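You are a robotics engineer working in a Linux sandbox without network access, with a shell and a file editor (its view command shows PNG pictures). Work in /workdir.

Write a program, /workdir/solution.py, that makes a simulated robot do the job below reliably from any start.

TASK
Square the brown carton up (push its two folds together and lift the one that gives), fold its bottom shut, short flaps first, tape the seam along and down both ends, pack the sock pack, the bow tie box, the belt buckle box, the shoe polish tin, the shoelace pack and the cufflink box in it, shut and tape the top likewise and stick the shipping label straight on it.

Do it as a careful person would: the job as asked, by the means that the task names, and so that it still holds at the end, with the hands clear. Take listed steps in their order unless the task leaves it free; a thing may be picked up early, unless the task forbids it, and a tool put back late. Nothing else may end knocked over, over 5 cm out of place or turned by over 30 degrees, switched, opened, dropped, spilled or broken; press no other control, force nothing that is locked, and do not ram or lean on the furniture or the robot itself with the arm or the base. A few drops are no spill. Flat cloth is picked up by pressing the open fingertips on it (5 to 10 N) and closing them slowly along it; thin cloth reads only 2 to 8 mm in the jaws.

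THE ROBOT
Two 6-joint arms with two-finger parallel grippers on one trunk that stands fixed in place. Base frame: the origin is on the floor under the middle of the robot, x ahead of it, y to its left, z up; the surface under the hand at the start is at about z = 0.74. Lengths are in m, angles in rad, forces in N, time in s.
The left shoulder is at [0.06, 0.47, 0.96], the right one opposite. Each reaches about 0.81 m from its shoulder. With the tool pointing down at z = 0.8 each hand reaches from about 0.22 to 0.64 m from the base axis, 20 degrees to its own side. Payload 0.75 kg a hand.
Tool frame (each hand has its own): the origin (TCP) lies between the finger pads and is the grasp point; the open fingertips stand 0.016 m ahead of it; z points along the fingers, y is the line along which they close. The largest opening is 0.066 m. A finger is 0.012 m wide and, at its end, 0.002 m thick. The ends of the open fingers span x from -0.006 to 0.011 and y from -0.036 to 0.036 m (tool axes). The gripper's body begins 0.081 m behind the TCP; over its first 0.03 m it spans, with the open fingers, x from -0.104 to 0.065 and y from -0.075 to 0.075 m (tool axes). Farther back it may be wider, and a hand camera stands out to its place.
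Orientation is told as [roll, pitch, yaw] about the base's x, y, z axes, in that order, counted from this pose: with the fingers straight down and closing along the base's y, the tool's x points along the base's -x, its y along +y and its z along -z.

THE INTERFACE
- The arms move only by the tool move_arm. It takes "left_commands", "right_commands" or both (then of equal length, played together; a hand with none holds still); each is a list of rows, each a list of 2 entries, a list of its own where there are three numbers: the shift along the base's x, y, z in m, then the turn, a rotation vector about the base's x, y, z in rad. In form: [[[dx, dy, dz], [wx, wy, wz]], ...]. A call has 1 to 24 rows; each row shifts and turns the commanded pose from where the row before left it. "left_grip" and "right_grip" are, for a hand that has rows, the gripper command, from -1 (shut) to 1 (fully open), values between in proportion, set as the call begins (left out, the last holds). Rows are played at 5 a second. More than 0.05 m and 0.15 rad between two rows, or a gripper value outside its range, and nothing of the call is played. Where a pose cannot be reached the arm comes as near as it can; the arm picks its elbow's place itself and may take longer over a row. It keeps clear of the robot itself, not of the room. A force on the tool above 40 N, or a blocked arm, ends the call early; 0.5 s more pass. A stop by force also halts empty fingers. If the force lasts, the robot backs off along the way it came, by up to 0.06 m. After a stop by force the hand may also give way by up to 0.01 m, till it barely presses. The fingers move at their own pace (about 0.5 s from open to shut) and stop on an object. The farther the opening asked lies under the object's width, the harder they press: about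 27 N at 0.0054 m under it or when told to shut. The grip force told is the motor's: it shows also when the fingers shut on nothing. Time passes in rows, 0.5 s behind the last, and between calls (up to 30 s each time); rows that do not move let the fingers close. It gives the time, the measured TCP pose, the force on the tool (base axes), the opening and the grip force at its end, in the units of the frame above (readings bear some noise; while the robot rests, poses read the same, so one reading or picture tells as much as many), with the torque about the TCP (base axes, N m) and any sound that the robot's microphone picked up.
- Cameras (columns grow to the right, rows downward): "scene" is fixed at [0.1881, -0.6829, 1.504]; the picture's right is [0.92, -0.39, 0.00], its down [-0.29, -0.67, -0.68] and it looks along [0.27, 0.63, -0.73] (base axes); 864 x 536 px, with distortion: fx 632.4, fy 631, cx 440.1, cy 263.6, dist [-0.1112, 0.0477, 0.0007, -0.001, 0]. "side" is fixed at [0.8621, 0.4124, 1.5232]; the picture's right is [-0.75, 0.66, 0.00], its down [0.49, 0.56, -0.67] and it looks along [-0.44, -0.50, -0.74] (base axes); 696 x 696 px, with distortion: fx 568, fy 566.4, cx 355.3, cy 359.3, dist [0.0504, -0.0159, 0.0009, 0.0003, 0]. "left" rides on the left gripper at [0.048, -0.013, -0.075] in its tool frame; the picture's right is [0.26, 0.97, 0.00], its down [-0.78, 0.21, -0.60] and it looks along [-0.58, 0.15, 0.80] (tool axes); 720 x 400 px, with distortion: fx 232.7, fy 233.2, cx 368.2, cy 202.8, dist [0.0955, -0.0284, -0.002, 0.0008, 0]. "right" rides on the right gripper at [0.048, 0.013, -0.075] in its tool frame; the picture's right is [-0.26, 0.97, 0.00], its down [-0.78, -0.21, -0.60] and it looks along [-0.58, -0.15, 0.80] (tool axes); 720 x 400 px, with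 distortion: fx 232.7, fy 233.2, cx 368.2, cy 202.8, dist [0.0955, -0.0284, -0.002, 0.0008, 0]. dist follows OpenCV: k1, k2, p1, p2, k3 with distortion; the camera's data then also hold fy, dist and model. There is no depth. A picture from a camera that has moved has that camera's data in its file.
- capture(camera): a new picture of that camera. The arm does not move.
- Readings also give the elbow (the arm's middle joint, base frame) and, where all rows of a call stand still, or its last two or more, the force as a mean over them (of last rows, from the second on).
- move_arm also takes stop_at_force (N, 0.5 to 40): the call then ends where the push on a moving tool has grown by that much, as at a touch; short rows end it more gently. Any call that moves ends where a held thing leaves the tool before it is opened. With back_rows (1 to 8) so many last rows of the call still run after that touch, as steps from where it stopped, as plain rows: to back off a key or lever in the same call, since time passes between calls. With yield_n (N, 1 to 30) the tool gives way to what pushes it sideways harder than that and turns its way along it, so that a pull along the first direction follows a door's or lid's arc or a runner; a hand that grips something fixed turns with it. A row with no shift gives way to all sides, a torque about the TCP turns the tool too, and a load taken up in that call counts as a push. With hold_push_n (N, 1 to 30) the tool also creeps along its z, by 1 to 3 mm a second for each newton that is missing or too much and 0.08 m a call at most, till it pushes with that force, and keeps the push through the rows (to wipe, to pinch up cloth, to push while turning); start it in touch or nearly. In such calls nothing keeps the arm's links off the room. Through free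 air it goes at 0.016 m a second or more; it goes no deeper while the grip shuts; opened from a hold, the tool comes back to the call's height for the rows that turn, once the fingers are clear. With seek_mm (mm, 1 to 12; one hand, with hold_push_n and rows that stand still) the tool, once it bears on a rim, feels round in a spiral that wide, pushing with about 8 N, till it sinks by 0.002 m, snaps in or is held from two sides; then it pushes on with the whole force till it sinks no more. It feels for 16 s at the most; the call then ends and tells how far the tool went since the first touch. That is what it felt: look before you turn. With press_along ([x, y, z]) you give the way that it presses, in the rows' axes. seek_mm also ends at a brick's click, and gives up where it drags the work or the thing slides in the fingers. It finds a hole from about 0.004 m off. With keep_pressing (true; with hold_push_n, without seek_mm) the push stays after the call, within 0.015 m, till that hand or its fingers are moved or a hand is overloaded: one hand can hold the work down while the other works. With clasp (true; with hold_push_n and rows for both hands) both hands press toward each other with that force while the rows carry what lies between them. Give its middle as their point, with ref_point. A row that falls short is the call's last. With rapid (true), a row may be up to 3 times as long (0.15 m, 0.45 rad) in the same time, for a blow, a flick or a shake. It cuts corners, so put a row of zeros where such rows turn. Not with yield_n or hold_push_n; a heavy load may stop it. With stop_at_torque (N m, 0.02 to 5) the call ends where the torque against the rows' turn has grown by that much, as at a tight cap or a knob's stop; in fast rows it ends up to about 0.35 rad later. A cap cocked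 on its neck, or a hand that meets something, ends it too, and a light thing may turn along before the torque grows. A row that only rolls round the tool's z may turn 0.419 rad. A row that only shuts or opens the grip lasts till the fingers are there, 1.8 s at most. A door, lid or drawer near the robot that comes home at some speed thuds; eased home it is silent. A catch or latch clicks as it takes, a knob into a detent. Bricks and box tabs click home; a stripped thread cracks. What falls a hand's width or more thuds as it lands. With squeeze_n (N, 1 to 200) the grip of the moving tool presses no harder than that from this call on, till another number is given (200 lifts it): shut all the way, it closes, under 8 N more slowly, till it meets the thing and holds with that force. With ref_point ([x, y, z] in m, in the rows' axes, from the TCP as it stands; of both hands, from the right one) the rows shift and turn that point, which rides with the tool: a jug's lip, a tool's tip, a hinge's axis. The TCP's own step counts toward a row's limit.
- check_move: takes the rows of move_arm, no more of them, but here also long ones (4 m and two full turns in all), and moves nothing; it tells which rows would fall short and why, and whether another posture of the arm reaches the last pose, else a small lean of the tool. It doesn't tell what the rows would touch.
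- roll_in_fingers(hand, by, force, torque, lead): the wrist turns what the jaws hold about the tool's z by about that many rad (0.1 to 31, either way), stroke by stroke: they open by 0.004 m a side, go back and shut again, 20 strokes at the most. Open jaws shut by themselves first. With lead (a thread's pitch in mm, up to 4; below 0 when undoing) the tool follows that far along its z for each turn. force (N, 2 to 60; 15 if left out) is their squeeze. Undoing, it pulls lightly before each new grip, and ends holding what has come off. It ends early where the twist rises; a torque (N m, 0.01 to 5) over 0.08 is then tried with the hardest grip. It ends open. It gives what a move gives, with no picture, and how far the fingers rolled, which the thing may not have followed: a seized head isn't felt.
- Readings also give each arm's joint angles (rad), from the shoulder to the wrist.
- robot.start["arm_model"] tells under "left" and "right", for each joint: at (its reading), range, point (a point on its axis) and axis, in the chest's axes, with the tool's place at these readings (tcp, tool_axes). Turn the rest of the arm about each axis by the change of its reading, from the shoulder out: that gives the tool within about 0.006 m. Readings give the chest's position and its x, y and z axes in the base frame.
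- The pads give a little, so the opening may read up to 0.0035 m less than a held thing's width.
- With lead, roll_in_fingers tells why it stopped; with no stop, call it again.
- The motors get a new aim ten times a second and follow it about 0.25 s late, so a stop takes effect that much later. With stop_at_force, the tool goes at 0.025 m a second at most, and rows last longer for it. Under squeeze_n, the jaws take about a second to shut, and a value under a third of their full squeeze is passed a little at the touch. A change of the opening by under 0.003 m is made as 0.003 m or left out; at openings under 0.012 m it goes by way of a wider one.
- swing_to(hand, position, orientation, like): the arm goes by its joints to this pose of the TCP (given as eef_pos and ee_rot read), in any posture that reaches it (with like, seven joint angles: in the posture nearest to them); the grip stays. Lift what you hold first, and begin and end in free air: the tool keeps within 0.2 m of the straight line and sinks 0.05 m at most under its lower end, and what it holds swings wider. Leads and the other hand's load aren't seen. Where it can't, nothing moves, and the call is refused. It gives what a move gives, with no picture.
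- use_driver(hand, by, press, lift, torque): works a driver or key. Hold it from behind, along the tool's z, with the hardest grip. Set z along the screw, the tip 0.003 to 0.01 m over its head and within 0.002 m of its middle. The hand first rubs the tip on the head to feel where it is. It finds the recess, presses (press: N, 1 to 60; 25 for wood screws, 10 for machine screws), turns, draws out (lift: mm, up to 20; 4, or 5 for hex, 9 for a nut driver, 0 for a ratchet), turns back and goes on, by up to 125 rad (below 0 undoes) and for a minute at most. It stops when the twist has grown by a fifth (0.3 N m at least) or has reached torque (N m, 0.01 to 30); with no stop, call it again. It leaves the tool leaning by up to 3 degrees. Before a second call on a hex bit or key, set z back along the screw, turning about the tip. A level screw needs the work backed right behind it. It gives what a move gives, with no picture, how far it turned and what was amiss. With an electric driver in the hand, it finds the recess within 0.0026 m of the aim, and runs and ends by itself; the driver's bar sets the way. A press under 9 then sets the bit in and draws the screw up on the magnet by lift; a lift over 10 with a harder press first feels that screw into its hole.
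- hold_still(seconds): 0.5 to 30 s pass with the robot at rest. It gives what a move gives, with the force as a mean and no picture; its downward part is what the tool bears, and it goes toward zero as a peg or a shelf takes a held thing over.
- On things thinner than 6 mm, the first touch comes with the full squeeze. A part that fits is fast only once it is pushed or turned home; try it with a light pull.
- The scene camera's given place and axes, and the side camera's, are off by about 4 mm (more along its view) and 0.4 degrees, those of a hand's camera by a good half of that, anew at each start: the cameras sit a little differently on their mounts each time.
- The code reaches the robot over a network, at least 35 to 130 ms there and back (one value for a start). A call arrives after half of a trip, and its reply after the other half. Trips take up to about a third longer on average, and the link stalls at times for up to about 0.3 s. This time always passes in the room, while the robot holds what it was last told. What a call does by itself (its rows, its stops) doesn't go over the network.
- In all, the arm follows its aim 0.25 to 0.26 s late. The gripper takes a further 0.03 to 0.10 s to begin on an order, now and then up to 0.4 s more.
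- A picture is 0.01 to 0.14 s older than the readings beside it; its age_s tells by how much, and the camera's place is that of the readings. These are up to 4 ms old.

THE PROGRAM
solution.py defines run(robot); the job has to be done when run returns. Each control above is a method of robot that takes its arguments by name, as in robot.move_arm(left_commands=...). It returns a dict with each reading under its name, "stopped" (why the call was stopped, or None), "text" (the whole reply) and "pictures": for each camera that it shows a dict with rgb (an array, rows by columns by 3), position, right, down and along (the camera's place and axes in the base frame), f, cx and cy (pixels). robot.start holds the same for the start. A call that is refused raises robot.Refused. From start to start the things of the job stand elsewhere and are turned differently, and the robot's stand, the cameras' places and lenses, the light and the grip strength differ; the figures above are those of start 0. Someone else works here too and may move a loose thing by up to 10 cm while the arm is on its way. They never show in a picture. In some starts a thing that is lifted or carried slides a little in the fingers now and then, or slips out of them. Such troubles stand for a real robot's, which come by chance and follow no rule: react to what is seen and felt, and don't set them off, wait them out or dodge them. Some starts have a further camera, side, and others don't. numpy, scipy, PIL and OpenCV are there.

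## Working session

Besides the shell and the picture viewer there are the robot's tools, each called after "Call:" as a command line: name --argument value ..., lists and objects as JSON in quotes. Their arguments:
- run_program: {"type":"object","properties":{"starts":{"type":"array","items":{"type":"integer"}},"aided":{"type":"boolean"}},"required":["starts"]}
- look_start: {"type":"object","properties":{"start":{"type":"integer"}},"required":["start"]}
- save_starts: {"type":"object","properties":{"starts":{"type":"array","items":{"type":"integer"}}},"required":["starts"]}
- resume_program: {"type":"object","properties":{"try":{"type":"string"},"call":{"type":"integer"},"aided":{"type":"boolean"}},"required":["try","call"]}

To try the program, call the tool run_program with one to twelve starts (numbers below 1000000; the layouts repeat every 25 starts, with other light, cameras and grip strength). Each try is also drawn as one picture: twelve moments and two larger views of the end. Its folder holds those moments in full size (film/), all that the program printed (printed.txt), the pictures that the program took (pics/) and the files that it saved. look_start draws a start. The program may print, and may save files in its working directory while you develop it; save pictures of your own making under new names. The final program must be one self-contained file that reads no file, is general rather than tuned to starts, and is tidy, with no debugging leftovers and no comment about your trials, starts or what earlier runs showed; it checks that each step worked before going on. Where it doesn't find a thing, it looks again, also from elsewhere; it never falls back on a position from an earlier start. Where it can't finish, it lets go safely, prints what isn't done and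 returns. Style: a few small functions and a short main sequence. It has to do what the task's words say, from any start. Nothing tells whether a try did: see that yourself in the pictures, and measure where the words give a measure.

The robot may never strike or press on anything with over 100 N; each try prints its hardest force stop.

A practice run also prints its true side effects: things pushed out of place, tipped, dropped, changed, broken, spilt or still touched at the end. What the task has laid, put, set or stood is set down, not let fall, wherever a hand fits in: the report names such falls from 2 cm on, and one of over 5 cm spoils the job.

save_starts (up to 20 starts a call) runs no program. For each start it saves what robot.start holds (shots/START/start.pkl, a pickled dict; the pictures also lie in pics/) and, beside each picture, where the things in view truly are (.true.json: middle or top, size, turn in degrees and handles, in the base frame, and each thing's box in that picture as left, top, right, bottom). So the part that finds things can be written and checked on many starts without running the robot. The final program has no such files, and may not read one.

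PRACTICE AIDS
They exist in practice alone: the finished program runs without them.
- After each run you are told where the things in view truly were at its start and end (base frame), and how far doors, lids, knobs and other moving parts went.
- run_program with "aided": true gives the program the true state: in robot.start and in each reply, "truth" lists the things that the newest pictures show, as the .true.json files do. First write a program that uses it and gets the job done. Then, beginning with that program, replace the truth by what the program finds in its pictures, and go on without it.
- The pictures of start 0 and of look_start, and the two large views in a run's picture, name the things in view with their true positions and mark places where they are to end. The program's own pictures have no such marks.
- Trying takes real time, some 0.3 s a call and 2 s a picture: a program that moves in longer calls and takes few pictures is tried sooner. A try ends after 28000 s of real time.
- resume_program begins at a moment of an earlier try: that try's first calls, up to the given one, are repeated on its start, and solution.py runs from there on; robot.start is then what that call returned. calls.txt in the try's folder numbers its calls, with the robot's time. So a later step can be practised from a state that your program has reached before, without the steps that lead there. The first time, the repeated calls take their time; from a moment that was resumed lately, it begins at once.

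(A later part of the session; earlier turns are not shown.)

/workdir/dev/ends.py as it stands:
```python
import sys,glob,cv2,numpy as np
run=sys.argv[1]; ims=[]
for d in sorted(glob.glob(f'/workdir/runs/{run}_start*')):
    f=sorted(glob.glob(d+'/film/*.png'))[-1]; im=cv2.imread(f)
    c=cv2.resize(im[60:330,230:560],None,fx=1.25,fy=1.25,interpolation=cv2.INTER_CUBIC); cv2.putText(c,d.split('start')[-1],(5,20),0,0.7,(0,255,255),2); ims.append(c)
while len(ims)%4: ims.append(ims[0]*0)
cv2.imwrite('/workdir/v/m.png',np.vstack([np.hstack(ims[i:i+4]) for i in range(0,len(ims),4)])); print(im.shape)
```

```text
truly, at the end (base frame, m): brown carton middle [0.427, -0.006, 0.795], turned -33.0 degrees; sock pack middle [0.399, -0.05, 0.766], turned -26.0 degrees; brown carton inside top [0.38, -0.079, 0.748], turned -33.0 degrees; bow tie box middle [0.362, -0.108, 0.76], turned -26.0 degrees; belt buckle box middle [0.636, 0.098, 0.752], turned -39.0 degrees; shoe polish tin middle [0.665, 0.281, 0.751], turned -47.0 degrees; shoelace pack middle [0.368, -0.114, 0.79], turned 147.0 degrees; cufflink box middle [0.321, 0.168, 0.755], turned 30.0 degrees; shipping label middle [0.64, -0.085, 0.815], turned -85.0 degrees; large sail middle [0.405, 0.781, 0.784], turned -90.0 degrees; ship cabin middle [0.37, 0.665, 0.759], turned -82.0 degrees; sail stand middle [0.405, 0.835, 0.775], turned -90.0 degrees; lifeboat middle [0.355, 0.515, 0.748], turned -100.0 degrees
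truly, parts that move: brown carton back bottom flap turns from 90 (shut) to 0 (open) degrees: 0 at the start, -42.7 to 90.6 on the way, 90.1 at the end; brown carton right bottom flap turns from 90 (shut) to 0 (open) degrees: -0 at the start, -0 to 162.7 on the way, 89.9 at the end; brown carton front bottom flap turns from 90 (shut) to 0 (open) degrees: 0 at the start, -38.7 to 90.6 on the way, 90.2 at the end; brown carton back wall turns from 90 (shut) to 0 (open) degrees: 178 at the start, 45 to 178 on the way, 89.8 at the end; brown carton left bottom flap turns from 90 (shut) to 0 (open) degrees: 0 at the start, 0 to 150.2 on the way, 89.9 at the end; brown carton right wall turns from 90 (shut) to 0 (open) degrees: 2 at the start, 2 to 135 on the way, 90.2 at the end; brown carton left wall turns from 90 (shut) to 0 (open) degrees: 2 at the start, 2 to 123.9 on the way, 90.2 at the end; brown carton right top flap turns from 90 (shut) to 0 (open) degrees: -0 at the start, -0 to 0.1 on the way, 0 at the end
Stopped because there is no room to grasp the belt buckle box. Not done: pack the goods, fold the top shut, tape the top, stick the label on

start 273: the program ran to its end; ended at 2182 s after 1179 calls; force stops 0; side effects: none; picture: runs/122_start273/film.png
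truly, at the start (base frame, m): brown carton middle [0.48, -0.085, 0.742], turned -90.0 degrees; sock pack middle [0.342, 0.091, 0.759], turned 6.0 degrees; brown carton inside top [0.433, -0.085, 0.828], turned -90.0 degrees; bow tie box middle [0.44, 0.12, 0.753], turned -92.0 degrees; belt buckle box middle [0.44, 0.227, 0.752], turned -87.0 degrees; shoe polish tin middle [0.53, 0.202, 0.751], turned 50.0 degrees; shoelace pack middle [0.527, 0.082, 0.75], turned 97.0 degrees; cufflink box middle [0.366, 0.241, 0.755], turned 98.0 degrees; shipping label middle [0.64, 0.175, 0.815], turned -90.0 degrees; small sail middle [0.405, 0.332, 0.779], turned -90.0 degrees; small sail middle [0.405, 0.387, 0.779], turned -90.0 degrees; sail stand middle [0.405, 0.385, 0.77], turned -90.0 degrees; small sail middle [0.405, 0.442, 0.779], turned -90.0 degrees; topmast middle [0.54, 0.305, 0.783], turned -70.0 degrees; brown carton left bottom flap middle [0.388, -0.05, 0.749], turned to 0.0 degrees (shut 90.0, open 0.0); brown carton front bottom flap middle [0.384, -0.085, 0.742], turned to 0.0 degrees (shut 90.0, open 0.0)
truly, at the end (base frame, m): brown carton middle [0.427, -0.011, 0.795], turned -34.0 degrees; sock pack middle [0.397, -0.051, 0.766], turned 148.0 degrees; brown carton inside top [0.38, -0.084, 0.748], turned -34.0 degrees; belt buckle box middle [0.396, -0.051, 0.797], turned 140.0 degrees; shoe polish tin middle [0.394, -0.048, 0.82], turned -20.0 degrees; shoelace pack middle [0.354, -0.102, 0.783], turned 147.0 degrees; cufflink box middle [0.359, -0.108, 0.808], turned -30.0 degrees; shipping label middle [0.405, -0.047, 0.85], turned -123.0 degrees; lifeboat middle [0.355, 0.715, 0.748], turned -100.0 degrees; ship cabin middle [0.37, 0.865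, 0.759], turned -82.0 degrees; model cannon middle [0.356, 0.582, 0.751], turned -115.0 degrees; large sail middle [0.405, 0.982, 0.784], turned -90.0 degrees
truly, parts that move: brown carton left bottom flap turns from 90 (shut) to 0 (open) degrees: 0 at the start, 0 to 160.8 on the way, 89.7 at the end; brown carton front bottom flap turns from 90 (shut) to 0 (open) degrees: 0 at the start, -38.4 to 90.8 on the way, 90 at the end; brown carton back bottom flap turns from 90 (shut) to 0 (open) degrees: 0 at the start, -43.3 to 90.8 on the way, 90 at the end; brown carton left wall turns from 90 (shut) to 0 (open) degrees: 2 at the start, 2 to 135 on the way, 89.9 at the end; brown carton right bottom flap turns from 90 (shut) to 0 (open) degrees: -0 at the start, -0 to 158.7 on the way, 89.8 at the end; brown carton back wall turns from 90 (shut) to 0 (open) degrees: 178 at the start, 45 to 178 on the way, 90.1 at the end; brown carton right wall turns from 90 (shut) to 0 (open) degrees: 2 at the start, 2 to 90.5 on the way, 89.9 at the end; brown carton back top flap turns from 90 (shut) to 0 (open) degrees: 0 at the start, -38.3 to 90.8 on the way, 90.3 at the end

start 274: the program ran to its end; ended at 2027 s after 1108 calls; force stops 0; side effects: none; picture: runs/122_start274/film.png
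truly, at the start (base frame, m): brown carton middle [0.43, -0.035, 0.742], turned -90.0 degrees; sock pack middle [0.289, 0.184, 0.759], turned 62.0 degrees; brown carton inside top [0.383, -0.035, 0.828], turned -90.0 degrees; bow tie box middle [0.507, 0.162, 0.753], turned 92.0 degrees; belt buckle box middle [0.39, 0.277, 0.752], turned -87.0 degrees; shoe polish tin middle [0.467, 0.264, 0.751], turned 97.0 degrees; shoelace pack middle [0.601, 0.116, 0.75], turned -1.0 degrees; cufflink box middle [0.305, 0.275, 0.755], turned -95.0 degrees; shipping label middle [0.59, 0.225, 0.815], turned -90.0 degrees; topmast middle [0.49, 0.355, 0.783], turned -70.0 degrees; small sail middle [0.355, 0.381, 0.779], turned -90.0 degrees; topmast middle [0.49, 0.415, 0.783], turned -80.0 degrees; small sail middle [0.355, 0.436, 0.779], turned -90.0 degrees; label feeder middle [0.616, 0.225, 0.777], turned -90.0 degrees; brown carton front bottom flap middle [0.334, -0.035, 0.742], turned to 0.0 degrees (shut 90.0, open 0.0); brown carton left bottom flap middle [0.338, 0.0, 0.749], turned to 0.0 degrees (shut 90.0, open 0.0)
truly, at the end (base frame, m): brown carton middle [0.433, -0.001, 0.795], turned -34.0 degrees; sock pack middle [0.403, -0.043, 0.766], turned 137.0 degrees; brown carton inside top [0.385, -0.073, 0.748], turned -34.0 degrees; bow tie box middle [0.364, -0.103, 0.76], turned -28.0 degrees; belt buckle box middle [0.405, -0.045, 0.797], turned 145.0 degrees; shoe polish tin middle [0.405, -0.043, 0.82], turned 35.0 degrees; shoelace pack middle [0.366, -0.103, 0.783], turned -34.0 degrees; cufflink box middle [0.368, -0.105, 0.808], turned 146.0 degrees; shipping label middle [0.41, -0.04, 0.85], turned -124.0 degrees; lifeboat middle [0.305, 0.765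, 0.748], turned -100.0 degrees; model cannon middle [0.306, 0.632, 0.751], turned -115.0 degrees; ship cabin middle [0.32, 0.915, 0.759], turned -82.0 degrees; large sail middle [0.355, 1.031, 0.784], turned -90.0 degrees; small sail middle [0.355, 0.491, 0.779], turned -90.0 degrees; ship hull middle [0.5, 0.745, 0.791], turned -90.0 degrees
truly, parts that move: brown carton front bottom flap turns from 90 (shut) to 0 (open) degrees: 0 at the start, -37.8 to 90.6 on the way, 90 at the end; brown carton left bottom flap turns from 90 (shut) to 0 (open) degrees: 0 at the start, 0 to 156.8 on the way, 89.7 at the end; brown carton back bottom flap turns from 90 (shut) to 0 (open) degrees: 0 at the start, -41.7 to 90.6 on the way, 90 at the end; brown carton left wall turns from 90 (shut) to 0 (open) degrees: 2 at the start, 2 to 90.4 on the way, 89.8 at the end; brown carton back wall turns from 90 (shut) to 0 (open) degrees: 178 at the start, 45 to 178 on the way, 90.2 at the end; brown carton right bottom flap turns from 90 (shut) to 0 (open) degrees: -0 at the start, -0 to 161.4 on the way, 89.9 at the end; brown carton right wall turns from 90 (shut) to 0 (open) degrees: 2 at the start, 2 to 135 on the way, 89.8 at the end; brown carton back top flap turns from 90 (shut) to 0 (open) degrees: 0 at the start, -38.3 to 90.7 on the way, 90.2 at the end

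start 275: the program ran to its end; ended at 2068 s after 1173 calls; force stops 0; side effects: none; picture: runs/122_start275/film.png
truly, at the start (base frame, m): brown carton middle [0.48, -0.085, 0.742], turned -90.0 degrees; sock pack middle [0.342, 0.129, 0.759], turned -67.0 degrees; brown carton inside top [0.433, -0.085, 0.828], turned -90.0 degrees; bow tie box middle [0.44, 0.12, 0.753], turned -92.0 degrees; belt buckle box middle [0.43, 0.212, 0.752], turned -29.0 degrees; shoe polish tin middle [0.523, 0.225, 0.751], turned -90.0 degrees; shoelace pack middle [0.51, 0.088, 0.75], turned 89.0 degrees; cufflink box middle [0.63, 0.07, 0.755], turned 119.0 degrees; shipping label middle [0.64, 0.175, 0.815], turned -90.0 degrees; small sail middle [0.405, 0.331, 0.779], turned -90.0 degrees; brown carton back bottom flap middle [0.384, -0.255, 0.752], turned to 0.0 degrees (shut 90.0, open 0.0); brown carton front bottom flap middle [0.384, -0.085, 0.742], turned to 0.0 degrees (shut 90.0, open 0.0); brown carton left bottom flap middle [0.388, -0.05, 0.749], turned to 0.0 degrees (shut 90.0, open 0.0); small sail middle [0.405, 0.386, 0.779], turned -90.0 degrees; brown carton right bottom flap middle [0.388, -0.29, 0.745], turned to -0.0 degrees (shut 90.0, open 0.0); brown carton back wall middle [0.48, -0.255, 0.752], turned to 178.0 degrees (shut 90.0, open 0.0)
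truly, at the end (base frame, m): brown carton middle [0.431, -0.005, 0.795], turned -33.0 degrees; sock pack middle [0.403, -0.044, 0.766], turned -33.0 degrees; brown carton inside top [0.384, -0.078, 0.748], turned -33.0 degrees; bow tie box middle [0.362, -0.105, 0.76], turned -33.0 degrees; belt buckle box middle [0.408, -0.048, 0.797], turned -28.0 degrees; shoe polish tin middle [0.404, -0.047, 0.82], turned -153.0 degrees; shoelace pack middle [0.365, -0.103, 0.783], turned 147.0 degrees; cufflink box middle [0.365, -0.105, 0.808], turned 57.0 degrees; shipping label middle [0.408, -0.043, 0.85], turned -122.0 degrees; lifeboat middle [0.355, 0.715, 0.748], turned -100.0 degrees; ship cabin middle [0.37, 0.865, 0.759], turned -82.0 degrees; model cannon middle [0.356, 0.582, 0.751], turned -115.0 degrees; large sail middle [0.405, 0.981, 0.784], turned -90.0 degrees
truly, parts that move: brown carton back bottom flap turns from 90 (shut) to 0 (open) degrees: 0 at the start, -42.9 to 90.6 on the way, 90 at the end; brown carton front bottom flap turns from 90 (shut) to 0 (open) degrees: 0 at the start, -38.8 to 90.6 on the way, 90 at the end; brown carton left bottom flap turns from 90 (shut) to 0 (open) degrees: 0 at the start, 0 to 161.1 on the way, 89.7 at the end; brown carton right bottom flap turns from 90 (shut) to 0 (open) degrees: -0 at the start, -0 to 157.6 on the way, 89.7 at the end; brown carton back wall turns from 90 (shut) to 0 (open) degrees: 178 at the start, 45 to 178 on the way, 90 at the end; brown carton left wall turns from 90 (shut) to 0 (open) degrees: 2 at the start, 2 to 121 on the way, 90 at the end; brown carton right wall turns from 90 (shut) to 0 (open) degrees: 2 at the start, 2 to 135 on the way, 90 at the end; brown carton back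 top flap turns from 90 (shut) to 0 (open) degrees: 0 at the start, -38.1 to 90.6 on the way, 90.1 at the end

start 276: the program ran to its end; ended at 1901 s after 1044 calls; force stops 0; side effects: none; picture: runs/122_start276/film.png
truly, at the start (base frame, m): brown carton middle [0.468, -0.1, 0.742], turned -65.0 degrees; sock pack middle [0.352, 0.13, 0.759], turned -177.0 degrees; brown carton inside top [0.425, -0.12, 0.828], turned -65.0 degrees; bow tie box middle [0.463, 0.122, 0.753], turned -141.0 degrees; belt buckle box middle [0.427, 0.224, 0.752], turned 52.0 degrees; shoe polish tin middle [0.511, 0.233, 0.751], turned -92.0 degrees; shoelace pack middle [0.561, 0.13, 0.75], turned -71.0 degrees; cufflink box middle [0.312, 0.27, 0.755], turned -97.0 degrees; shipping label middle [0.649, 0.141, 0.815], turned -82.0 degrees; brown carton left bottom flap middle [0.369, -0.108, 0.749], turned to 0.0 degrees (shut 90.0, open 0.0); brown carton front bottom flap middle [0.381, -0.141, 0.742], turned to 0.0 degrees (shut 90.0, open 0.0); brown carton left wall middle [0.453, -0.069, 0.749], turned to 2.0 degrees (shut 90.0, open 0.0); brown carton left top flap middle [0.537, -0.03, 0.749], turned to 0.0 degrees (shut 90.0, open 0.0); small sail middle [0.405, 0.331, 0.779], turned -90.0 degrees; brown carton back bottom flap middle [0.453, -0.295, 0.752], turned to 0.0 degrees (shut 90.0, open 0.0); brown carton front top flap middle [0.555, -0.06, 0.742], turned to 0.0 degrees (shut 90.0, open 0.0)
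truly, at the end (base frame, m): brown carton middle [0.434, -0.008, 0.795], turned -34.0 degrees; sock pack middle [0.4, -0.047, 0.765], turned -35.0 degrees; brown carton inside top [0.386, -0.08, 0.748], turned -34.0 degrees; bow tie box middle [0.36, -0.106, 0.759], turned -33.0 degrees; belt buckle box middle [0.41, -0.052, 0.795], turned -32.0 degrees; shoe polish tin middle [0.411, -0.053, 0.818], turned 140.0 degrees; shoelace pack middle [0.368, -0.108, 0.781], turned -33.0 degrees; cufflink box middle [0.373, -0.111, 0.806], turned 147.0 degrees; shipping label middle [0.412, -0.045, 0.85], turned -123.0 degrees; lifeboat middle [0.355, 0.715, 0.748], turned -100.0 degrees; ship cabin middle [0.37, 0.865, 0.759], turned -82.0 degrees; model cannon middle [0.356, 0.582, 0.751], turned -115.0 degrees; large sail middle [0.405, 0.981, 0.784], turned -90.0 degrees
truly, parts that move: brown carton left bottom flap turns from 90 (shut) to 0 (open) degrees: 0 at the start, 0 to 154 on the way, 89.7 at the end; brown carton front bottom flap turns from 90 (shut) to 0 (open) degrees: 0 at the start, -37.7 to 90.6 on the way, 90 at the end; brown carton left wall turns from 90 (shut) to 0 (open) degrees: 2 at the start, 2 to 135 on the way, 90.5 at the end; brown carton left top flap turns from 90 (shut) to 0 (open) degrees: 0 at the start, 0 to 159.6 on the way, 94.2 at the end; brown carton back bottom flap turns from 90 (shut) to 0 (open) degrees: 0 at the start, -42.1 to 90.5 on the way, 90 at the end; brown carton front top flap turns from 90 (shut) to 0 (open) degrees: 0 at the start, -41.9 to 90.5 on the way, 90.5 at the end; brown carton back wall turns from 90 (shut) to 0 (open) degrees: 178 at the start, 45 to 178 on the way, 89.5 at the end; brown carton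 right bottom flap turns from 90 (shut) to 0 (open) degrees: -0 at the start, -0 to 163.3 on the way, 90.3 at the end

start 277: the program ran to its end; ended at 2242 s after 1178 calls; force stops 0; side effects: none; picture: runs/122_start277/film.png
truly, at the start (base frame, m): brown carton middle [0.355, -0.232, 0.742], turned -87.0 degrees; sock pack middle [0.302, -0.048, 0.759], turned -93.0 degrees; brown carton inside top [0.308, -0.234, 0.828], turned -87.0 degrees; bow tie box middle [0.393, -0.05, 0.753], turned 162.0 degrees; belt buckle box middle [0.618, -0.181, 0.752], turned -121.0 degrees; shoe polish tin middle [0.403, 0.05, 0.751], turned -110.0 degrees; shoelace pack middle [0.497, 0.006, 0.75], turned 146.0 degrees; cufflink box middle [0.287, 0.057, 0.755], turned -97.0 degrees; shipping label middle [0.593, 0.047, 0.815], turned -97.0 degrees; ship hull middle [0.5, 0.545, 0.791], turned -90.0 degrees; lifeboat middle [0.305, 0.565, 0.748], turned -100.0 degrees; ship cabin middle [0.32, 0.715, 0.759], turned -82.0 degrees; large sail middle [0.355, 0.831, 0.784], turned -90.0 degrees; brown carton left wall middle [0.353, -0.196, 0.749], turned to 2.0 degrees (shut 90.0, open 0.0); model cannon middle [0.306, 0.432, 0.751], turned -115.0 degrees; brown carton back wall middle [0.365, -0.401, 0.752], turned to 178.0 degrees (shut 90.0, open 0.0)
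truly, at the end (base frame, m): brown carton middle [0.434, -0.003, 0.795], turned -34.0 degrees; sock pack middle [0.41, -0.048, 0.766], turned -32.0 degrees; brown carton inside top [0.386, -0.075, 0.748], turned -34.0 degrees; bow tie box middle [0.368, -0.105, 0.76], turned 137.0 degrees; belt buckle box middle [0.409, -0.047, 0.797], turned -40.0 degrees; shoe polish tin middle [0.407, -0.045, 0.82], turned -143.0 degrees; shoelace pack middle [0.368, -0.107, 0.783], turned 147.0 degrees; cufflink box middle [0.371, -0.104, 0.808], turned -123.0 degrees; shipping label middle [0.408, -0.04, 0.85], turned -125.0 degrees; large sail middle [0.355, 0.831, 0.784], turned -90.0 degrees; ship cabin middle [0.32, 0.715, 0.759], turned -82.0 degrees; sail stand middle [0.355, 0.885, 0.775], turned -90.0 degrees; lifeboat middle [0.305, 0.565, 0.748], turned -100.0 degrees
truly, parts that move: brown carton left wall turns from 90 (shut) to 0 (open) degrees: 2 at the start, 2 to 135 on the way, 89.1 at the end; brown carton back wall turns from 90 (shut) to 0 (open) degrees: 178 at the start, 45 to 178 on the way, 90.9 at the end; brown carton front top flap turns from 90 (shut) to 0 (open) degrees: 0 at the start, -41.6 to 90.4 on the way, 90.4 at the end; brown carton left top flap turns from 90 (shut) to 0 (open) degrees: 0 at the start, 0 to 157.3 on the way, 93.1 at the end; brown carton front bottom flap turns from 90 (shut) to 0 (open) degrees: 0 at the start, -39.8 to 90.5 on the way, 90 at the end; brown carton left bottom flap turns from 90 (shut) to 0 (open) degrees: 0 at the start, 0 to 151.6 on the way, 89.7 at the end; brown carton back top flap turns from 90 (shut) to 0 (open) degrees: 0 at the start, -39 to 90.5 on the way, 90 at the end; brown carton right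 wall turns from 90 (shut) to 0 (open) degrees: 2 at the start, 2 to 135 on the way, 89.1 at the end

start 278: the program ran to its end; ended at 2084 s after 1084 calls; force stops 0; side effects: none; picture: runs/122_start278/film.png
truly, at the start (base frame, m): brown carton middle [0.468, -0.167, 0.742], turned -75.0 degrees; sock pack middle [0.296, 0.029, 0.759], turned -93.0 degrees; brown carton inside top [0.422, -0.179, 0.828], turned -75.0 degrees; bow tie box middle [0.373, 0.067, 0.753], turned -99.0 degrees; belt buckle box middle [0.377, 0.177, 0.752], turned -94.0 degrees; shoe polish tin middle [0.49, 0.178, 0.751], turned -99.0 degrees; shoelace pack middle [0.503, 0.055, 0.75], turned -41.0 degrees; cufflink box middle [0.297, 0.187, 0.755], turned -91.0 degrees; shipping label middle [0.628, 0.096, 0.815], turned -80.0 degrees; small sail middle [0.355, 0.281, 0.779], turned -90.0 degrees; small sail middle [0.355, 0.336, 0.779], turned -90.0 degrees; brown carton left bottom flap middle [0.369, -0.157, 0.749], turned to 0.0 degrees (shut 90.0, open 0.0); brown carton front bottom flap middle [0.375, -0.192, 0.742], turned to 0.0 degrees (shut 90.0, open 0.0); topmast middle [0.49, 0.255, 0.783], turned -70.0 degrees; brown carton left wall middle [0.458, -0.133, 0.749], turned to 2.0 degrees (shut 90.0, open 0.0); sail stand middle [0.355, 0.335, 0.77], turned -90.0 degrees
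truly, at the end (base frame, m): brown carton middle [0.424, -0.008, 0.795], turned -34.0 degrees; sock pack middle [0.401, -0.053, 0.765], turned -34.0 degrees; brown carton inside top [0.376, -0.079, 0.748], turned -34.0 degrees; bow tie box middle [0.356, -0.111, 0.76], turned -26.0 degrees; belt buckle box middle [0.397, -0.048, 0.795], turned -23.0 degrees; shoe polish tin middle [0.396, -0.05, 0.818], turned 162.0 degrees; shoelace pack middle [0.357, -0.109, 0.783], turned -34.0 degrees; cufflink box middle [0.361, -0.113, 0.808], turned 147.0 degrees; shipping label middle [0.404, -0.046, 0.85], turned -123.0 degrees; ship cabin middle [0.32, 0.815, 0.759], turned -82.0 degrees; lifeboat middle [0.305, 0.665, 0.748], turned -100.0 degrees; large sail middle [0.355, 0.931, 0.784], turned -90.0 degrees; model cannon middle [0.306, 0.532, 0.751], turned -115.0 degrees; sail stand middle [0.355, 0.985, 0.775], turned -90.0 degrees; ship hull middle [0.5, 0.645, 0.791], turned -90.0 degrees
truly, parts that move: brown carton left bottom flap turns from 90 (shut) to 0 (open) degrees: 0 at the start, 0 to 160.9 on the way, 89.7 at the end; brown carton front bottom flap turns from 90 (shut) to 0 (open) degrees: 0 at the start, -41.9 to 90.6 on the way, 90 at the end; brown carton left wall turns from 90 (shut) to 0 (open) degrees: 2 at the start, 2 to 135 on the way, 89.8 at the end; brown carton back bottom flap turns from 90 (shut) to 0 (open) degrees: 0 at the start, -41.5 to 90.6 on the way, 90 at the end; brown carton back wall turns from 90 (shut) to 0 (open) degrees: 178 at the start, 45 to 178 on the way, 90.2 at the end; brown carton right bottom flap turns from 90 (shut) to 0 (open) degrees: -0 at the start, -0 to 161.3 on the way, 89.7 at the end; brown carton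 right wall turns from 90 (shut) to 0 (open) degrees: 2 at the start, 2 to 135 on the way, 89.8 at the end; brown carton right top flap turns from 90 (shut) to 0 (open) degrees: -0 at the start, -0 to 162 on the way, 95.8 at the end

start 279: the program ran to its end; ended at 2393 s after 1363 calls; force stops 0; side effects: none; picture: runs/122_start279/film.png
truly, at the start (base frame, m): brown carton middle [0.497, -0.168, 0.742], turned -108.0 degrees; sock pack middle [0.299, -0.048, 0.759], turned -53.0 degrees; brown carton inside top [0.452, -0.153, 0.828], turned -108.0 degrees; bow tie box middle [0.384, 0.064, 0.753], turned -101.0 degrees; belt buckle box middle [0.379, 0.183, 0.752], turned 97.0 degrees; shoe polish tin middle [0.48, 0.191, 0.751], turned -98.0 degrees; shoelace pack middle [0.517, 0.055, 0.75], turned -98.0 degrees; cufflink box middle [0.286, 0.1, 0.755], turned -173.0 degrees; shipping label middle [0.635, 0.119, 0.815], turned -75.0 degrees; small sail middle [0.355, 0.281, 0.779], turned -90.0 degrees; small sail middle [0.355, 0.336, 0.779], turned -90.0 degrees; topmast middle [0.49, 0.255, 0.783], turned -70.0 degrees; sail stand middle [0.355, 0.335, 0.77], turned -90.0 degrees; small sail middle [0.355, 0.391, 0.779], turned -90.0 degrees; topmast middle [0.49, 0.315, 0.783], turned -80.0 degrees; brown carton left bottom flap middle [0.42, -0.106, 0.749], turned to 0.0 degrees (shut 90.0, open 0.0)
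truly, at the end (base frame, m): brown carton middle [0.435, -0.006, 0.795], turned -34.0 degrees; sock pack middle [0.401, -0.044, 0.765], turned -34.0 degrees; brown carton inside top [0.385, -0.077, 0.748], turned -34.0 degrees; bow tie box middle [0.362, -0.1, 0.76], turned -37.0 degrees; belt buckle box middle [0.407, -0.05, 0.795], turned -46.0 degrees; shoe polish tin middle [0.407, -0.048, 0.818], turned -40.0 degrees; shoelace pack middle [0.366, -0.102, 0.783], turned -35.0 degrees; cufflink box middle [0.364, -0.101, 0.808], turned -117.0 degrees; shipping label middle [0.408, -0.047, 0.85], turned -125.0 degrees; ship cabin middle [0.32, 0.815, 0.759], turned -82.0 degrees; lifeboat middle [0.305, 0.665, 0.748], turned -100.0 degrees; large sail middle [0.355, 0.931, 0.784], turned -90.0 degrees; model cannon middle [0.306, 0.532, 0.751], turned -115.0 degrees; sail stand middle [0.355, 0.985, 0.775], turned -90.0 degrees; ship hull middle [0.5, 0.645, 0.791], turned -90.0 degrees
truly, parts that move: brown carton left bottom flap turns from 90 (shut) to 0 (open) degrees: 0 at the start, 0 to 163.8 on the way, 89.7 at the end; brown carton front bottom flap turns from 90 (shut) to 0 (open) degrees: 0 at the start, -37.5 to 90.7 on the way, 90 at the end; brown carton back bottom flap turns from 90 (shut) to 0 (open) degrees: 0 at the start, -43.6 to 90.7 on the way, 90 at the end; brown carton right bottom flap turns from 90 (shut) to 0 (open) degrees: -0 at the start, -0 to 159.8 on the way, 89.7 at the end; brown carton back wall turns from 90 (shut) to 0 (open) degrees: 178 at the start, 45 to 178 on the way, 90.3 at the end; brown carton right wall turns from 90 (shut) to 0 (open) degrees: 2 at the start, 2 to 135 on the way, 89.7 at the end; brown carton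 back top flap turns from 90 (shut) to 0 (open) degrees: 0 at the start, -38.6 to 90.6 on the way, 90.1 at the end; brown carton right top flap turns from 90 (shut) to 0 (open) degrees: -0 at the start, -0 to 160.1 on the way, 94.8 at the end

start 280: the program ran to its end; ended at 2197 s after 1211 calls; force stops 0; side effects: none; picture: runs/122_start280/film.png
truly, at the start (base frame, m): brown carton middle [0.422, -0.145, 0.742], turned -72.0 degrees; sock pack middle [0.306, 0.055, 0.759], turned 84.0 degrees; brown carton inside top [0.377, -0.16, 0.828], turned -72.0 degrees; bow tie box middle [0.394, 0.072, 0.753], turned -105.0 degrees; belt buckle box middle [0.588, 0.011, 0.752], turned -174.0 degrees; shoe polish tin middle [0.522, 0.126, 0.751], turned -113.0 degrees; shoelace pack middle [0.486, 0.044, 0.75], turned -160.0 degrees; cufflink box middle [0.348, 0.176, 0.755], turned 146.0 degrees; shipping label middle [0.619, 0.14, 0.815], turned -93.0 degrees; small sail middle [0.355, 0.282, 0.779], turned -90.0 degrees; brown carton left bottom flap middle [0.323, -0.14, 0.749], turned to 0.0 degrees (shut 90.0, open 0.0); brown carton front bottom flap middle [0.33, -0.175, 0.742], turned to 0.0 degrees (shut 90.0, open 0.0); brown carton left wall middle [0.411, -0.112, 0.749], turned to 2.0 degrees (shut 90.0, open 0.0); small sail middle [0.355, 0.337, 0.779], turned -90.0 degrees; brown carton back bottom flap middle [0.382, -0.336, 0.752], turned to 0.0 degrees (shut 90.0, open 0.0); brown carton back wall middle [0.474, -0.307, 0.752], turned to 178.0 degrees (shut 90.0, open 0.0)
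truly, at the end (base frame, m): brown carton middle [0.436, -0.001, 0.795], turned -34.0 degrees; sock pack middle [0.405, -0.04, 0.766], turned 146.0 degrees; brown carton inside top [0.388, -0.073, 0.748], turned -34.0 degrees; bow tie box middle [0.365, -0.102, 0.76], turned -34.0 degrees; belt buckle box middle [0.41, -0.042, 0.797], turned 150.0 degrees; shoe polish tin middle [0.409, -0.045, 0.82], turned -174.0 degrees; shoelace pack middle [0.37, -0.102, 0.783], turned 147.0 degrees; cufflink box middle [0.371, -0.103, 0.808], turned 56.0 degrees; shipping label middle [0.412, -0.041, 0.85], turned -123.0 degrees; ship cabin middle [0.32, 0.815, 0.759], turned -82.0 degrees; lifeboat middle [0.305, 0.665, 0.748], turned -100.0 degrees; large sail middle [0.355, 0.932, 0.784], turned -90.0 degrees; model cannon middle [0.306, 0.532, 0.751], turned -115.0 degrees; sail stand middle [0.355, 0.985, 0.775], turned -90.0 degrees; ship hull middle [0.5, 0.646, 0.791], turned -90.0 degrees
truly, parts that move: brown carton left bottom flap turns from 90 (shut) to 0 (open) degrees: 0 at the start, 0 to 158.3 on the way, 89.7 at the end; brown carton front bottom flap turns from 90 (shut) to 0 (open) degrees: 0 at the start, -38.1 to 90.7 on the way, 90 at the end; brown carton left wall turns from 90 (shut) to 0 (open) degrees: 2 at the start, 2 to 135 on the way, 90.1 at the end; brown carton back bottom flap turns from 90 (shut) to 0 (open) degrees: 0 at the start, -42.5 to 90.6 on the way, 90 at the end; brown carton back wall turns from 90 (shut) to 0 (open) degrees: 178 at the start, 45 to 178 on the way, 89.9 at the end; brown carton left top flap turns from 90 (shut) to 0 (open) degrees: 0 at the start, 0 to 159.9 on the way, 94.8 at the end; brown carton front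 top flap turns from 90 (shut) to 0 (open) degrees: 0 at the start, -42 to 90.6 on the way, 90.6 at the end; brown carton right bottom flap turns from 90 (shut) to 0 (open) degrees: -0 at the start, -0 to 163 on the way, 89.9 at the end
```

```bash
cd /workdir; python3 dev/ends.py 122; cp v/m.png v/ends122.png; cat dev/tapes.py; mkdir -p /tmp/hold; ls runs | grep ^122
```

```text
(400, 640, 3)
"""tapes RUN [first last]: the last check pictures of the near and the far end, for the bottom and the top strip"""
import sys,glob,os,cv2,numpy as np
run=sys.argv[1]; ims=[]; ds=sorted(glob.glob(f'/workdir/runs/{run}_start*'))
if len(sys.argv)>2: ds=ds[int(sys.argv[2]):int(sys.argv[3])]
for d in ds:
    P=[(int(os.path.basename(f).split('_')[0]),os.path.basename(f)[:-4].split('_')[1],f) for f in glob.glob(d+'/pics/*.png')]; P.sort()
    ks=[k for k in range(5,len(P)-1) if P[k][1]=='scene' and P[k-1][1]=='scene' and P[k][0]==P[k-1][0]+1 and P[k+1][1]=='left']
    checks=[]
    for k in ks:
        j=k+1
        while j<len(P) and P[j][1]!='scene' and j<k+9: j+=1
        checks.append(P[k+1:j]+[P[k]])
    print(d.split('start')[-1],[(P[k][0],''.join(p[1][0] for p in c)) for k,c in zip(ks,checks)])
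    for c in (checks[0],checks[-1]):
        for p in (c[0],[p for p in c if p[1]!='left'][0]):
            im=cv2.imread(p[2]); im=cv2.resize((255*(im/255.)**0.7).astype(np.uint8)[(slice(0,300),slice(150,600)) if p[1]!='scene' else (slice(150,450),slice(200,650))],(400,266),interpolation=cv2.INTER_AREA); cv2.putText(im,d.split('start')[-1]+' '+str(p[0]),(4,16),0,0.55,(0,255,255),2); ims.append(im)
cv2.imwrite('/workdir/v/m.png',np.vstack([np.hstack(ims[i:i+4]) for i in range(0,len(ims),4)]))
122_start270
122_start272
122_start273
122_start274
122_start275
122_start276
122_start277
122_start278
122_start279
122_start280
122_start289
122_start334
```

View /workdir/v/ends122.png

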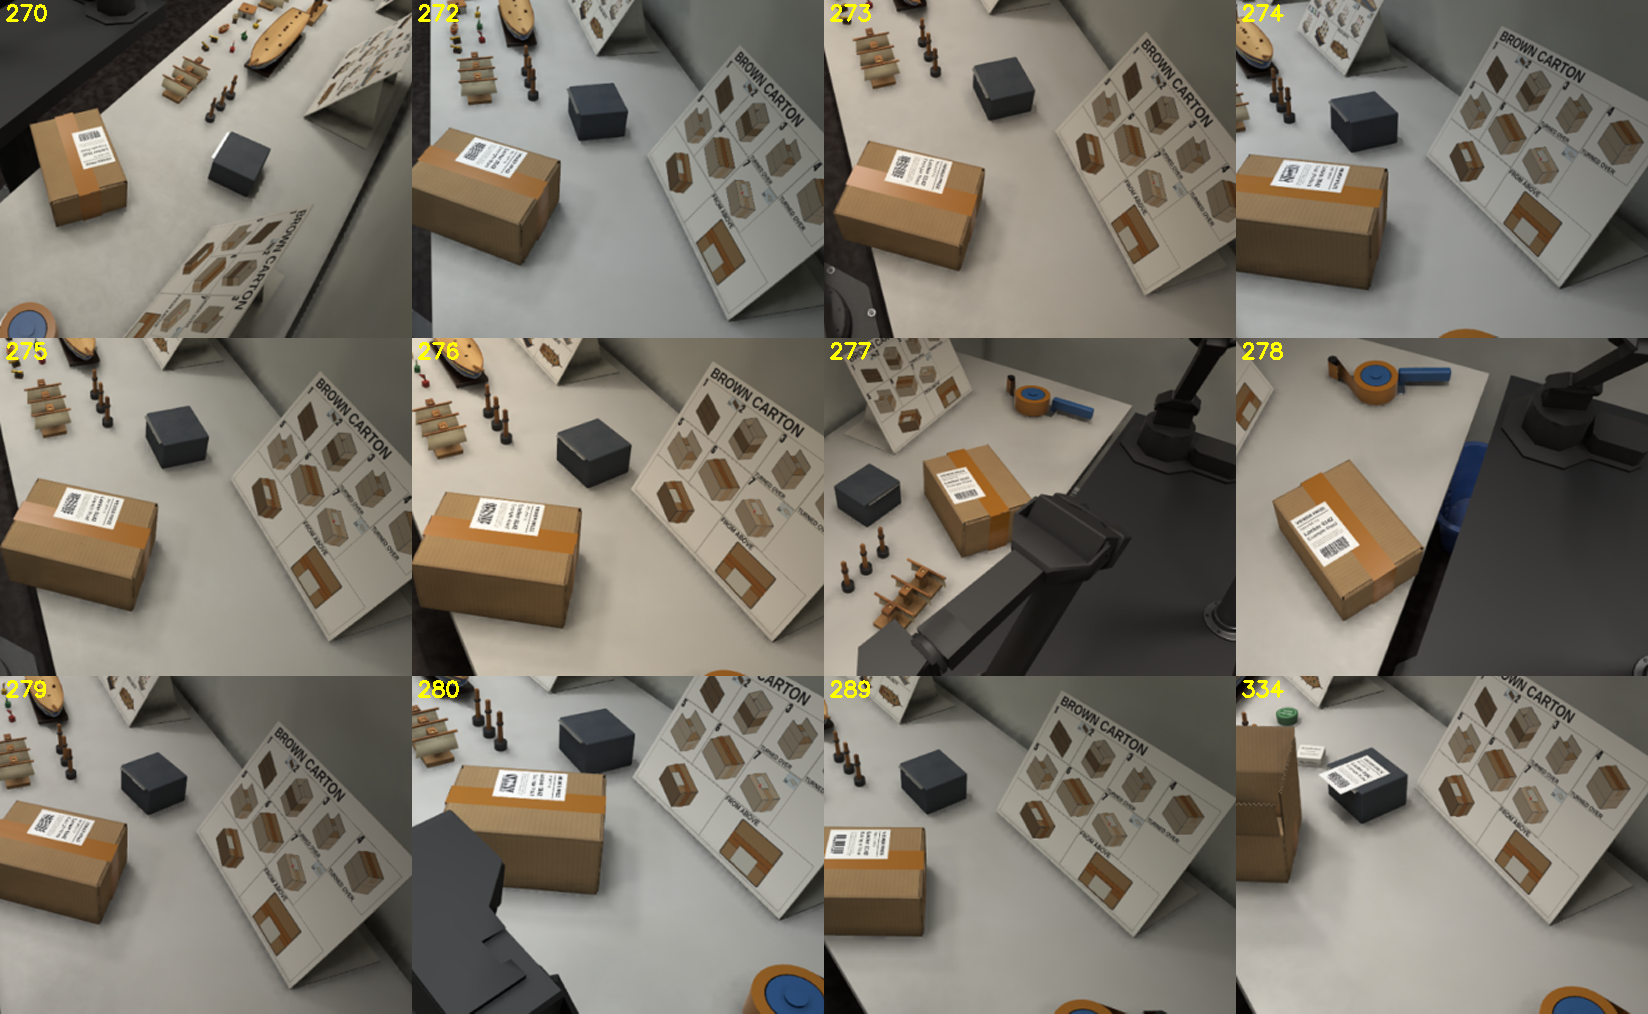

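```bash
cd /workdir; python3 dev/tapes.py 122 0 6; cp v/m.png v/t1.png; python3 dev/tapes.py 122 6 11; cp v/m.png v/t2.png
```

```text
270 [(482, 'ls'), (976, 'llls')]
272 [(511, 'lrs'), (1006, 'llls')]
273 [(575, 'lrrrs'), (1097, 'lrrrlls')]
274 [(523, 'lrrrlls'), (1031, 'lrlls')]
275 [(593, 'lrs'), (1089, 'lrlls')]
276 [(444, 'lrs'), (966, 'lrlls')]
277 [(610, 'lrs'), (1101, 'lrlls')]
278 [(511, 'lrs'), (1005, 'lrlls')]
279 [(612, 'lrs'), (1281, 'lrlls')]
280 [(598, 'lrs'), (1136, 'lrlls')]
289 [(535, 'lrs'), (1013, 'lrlls')]
```

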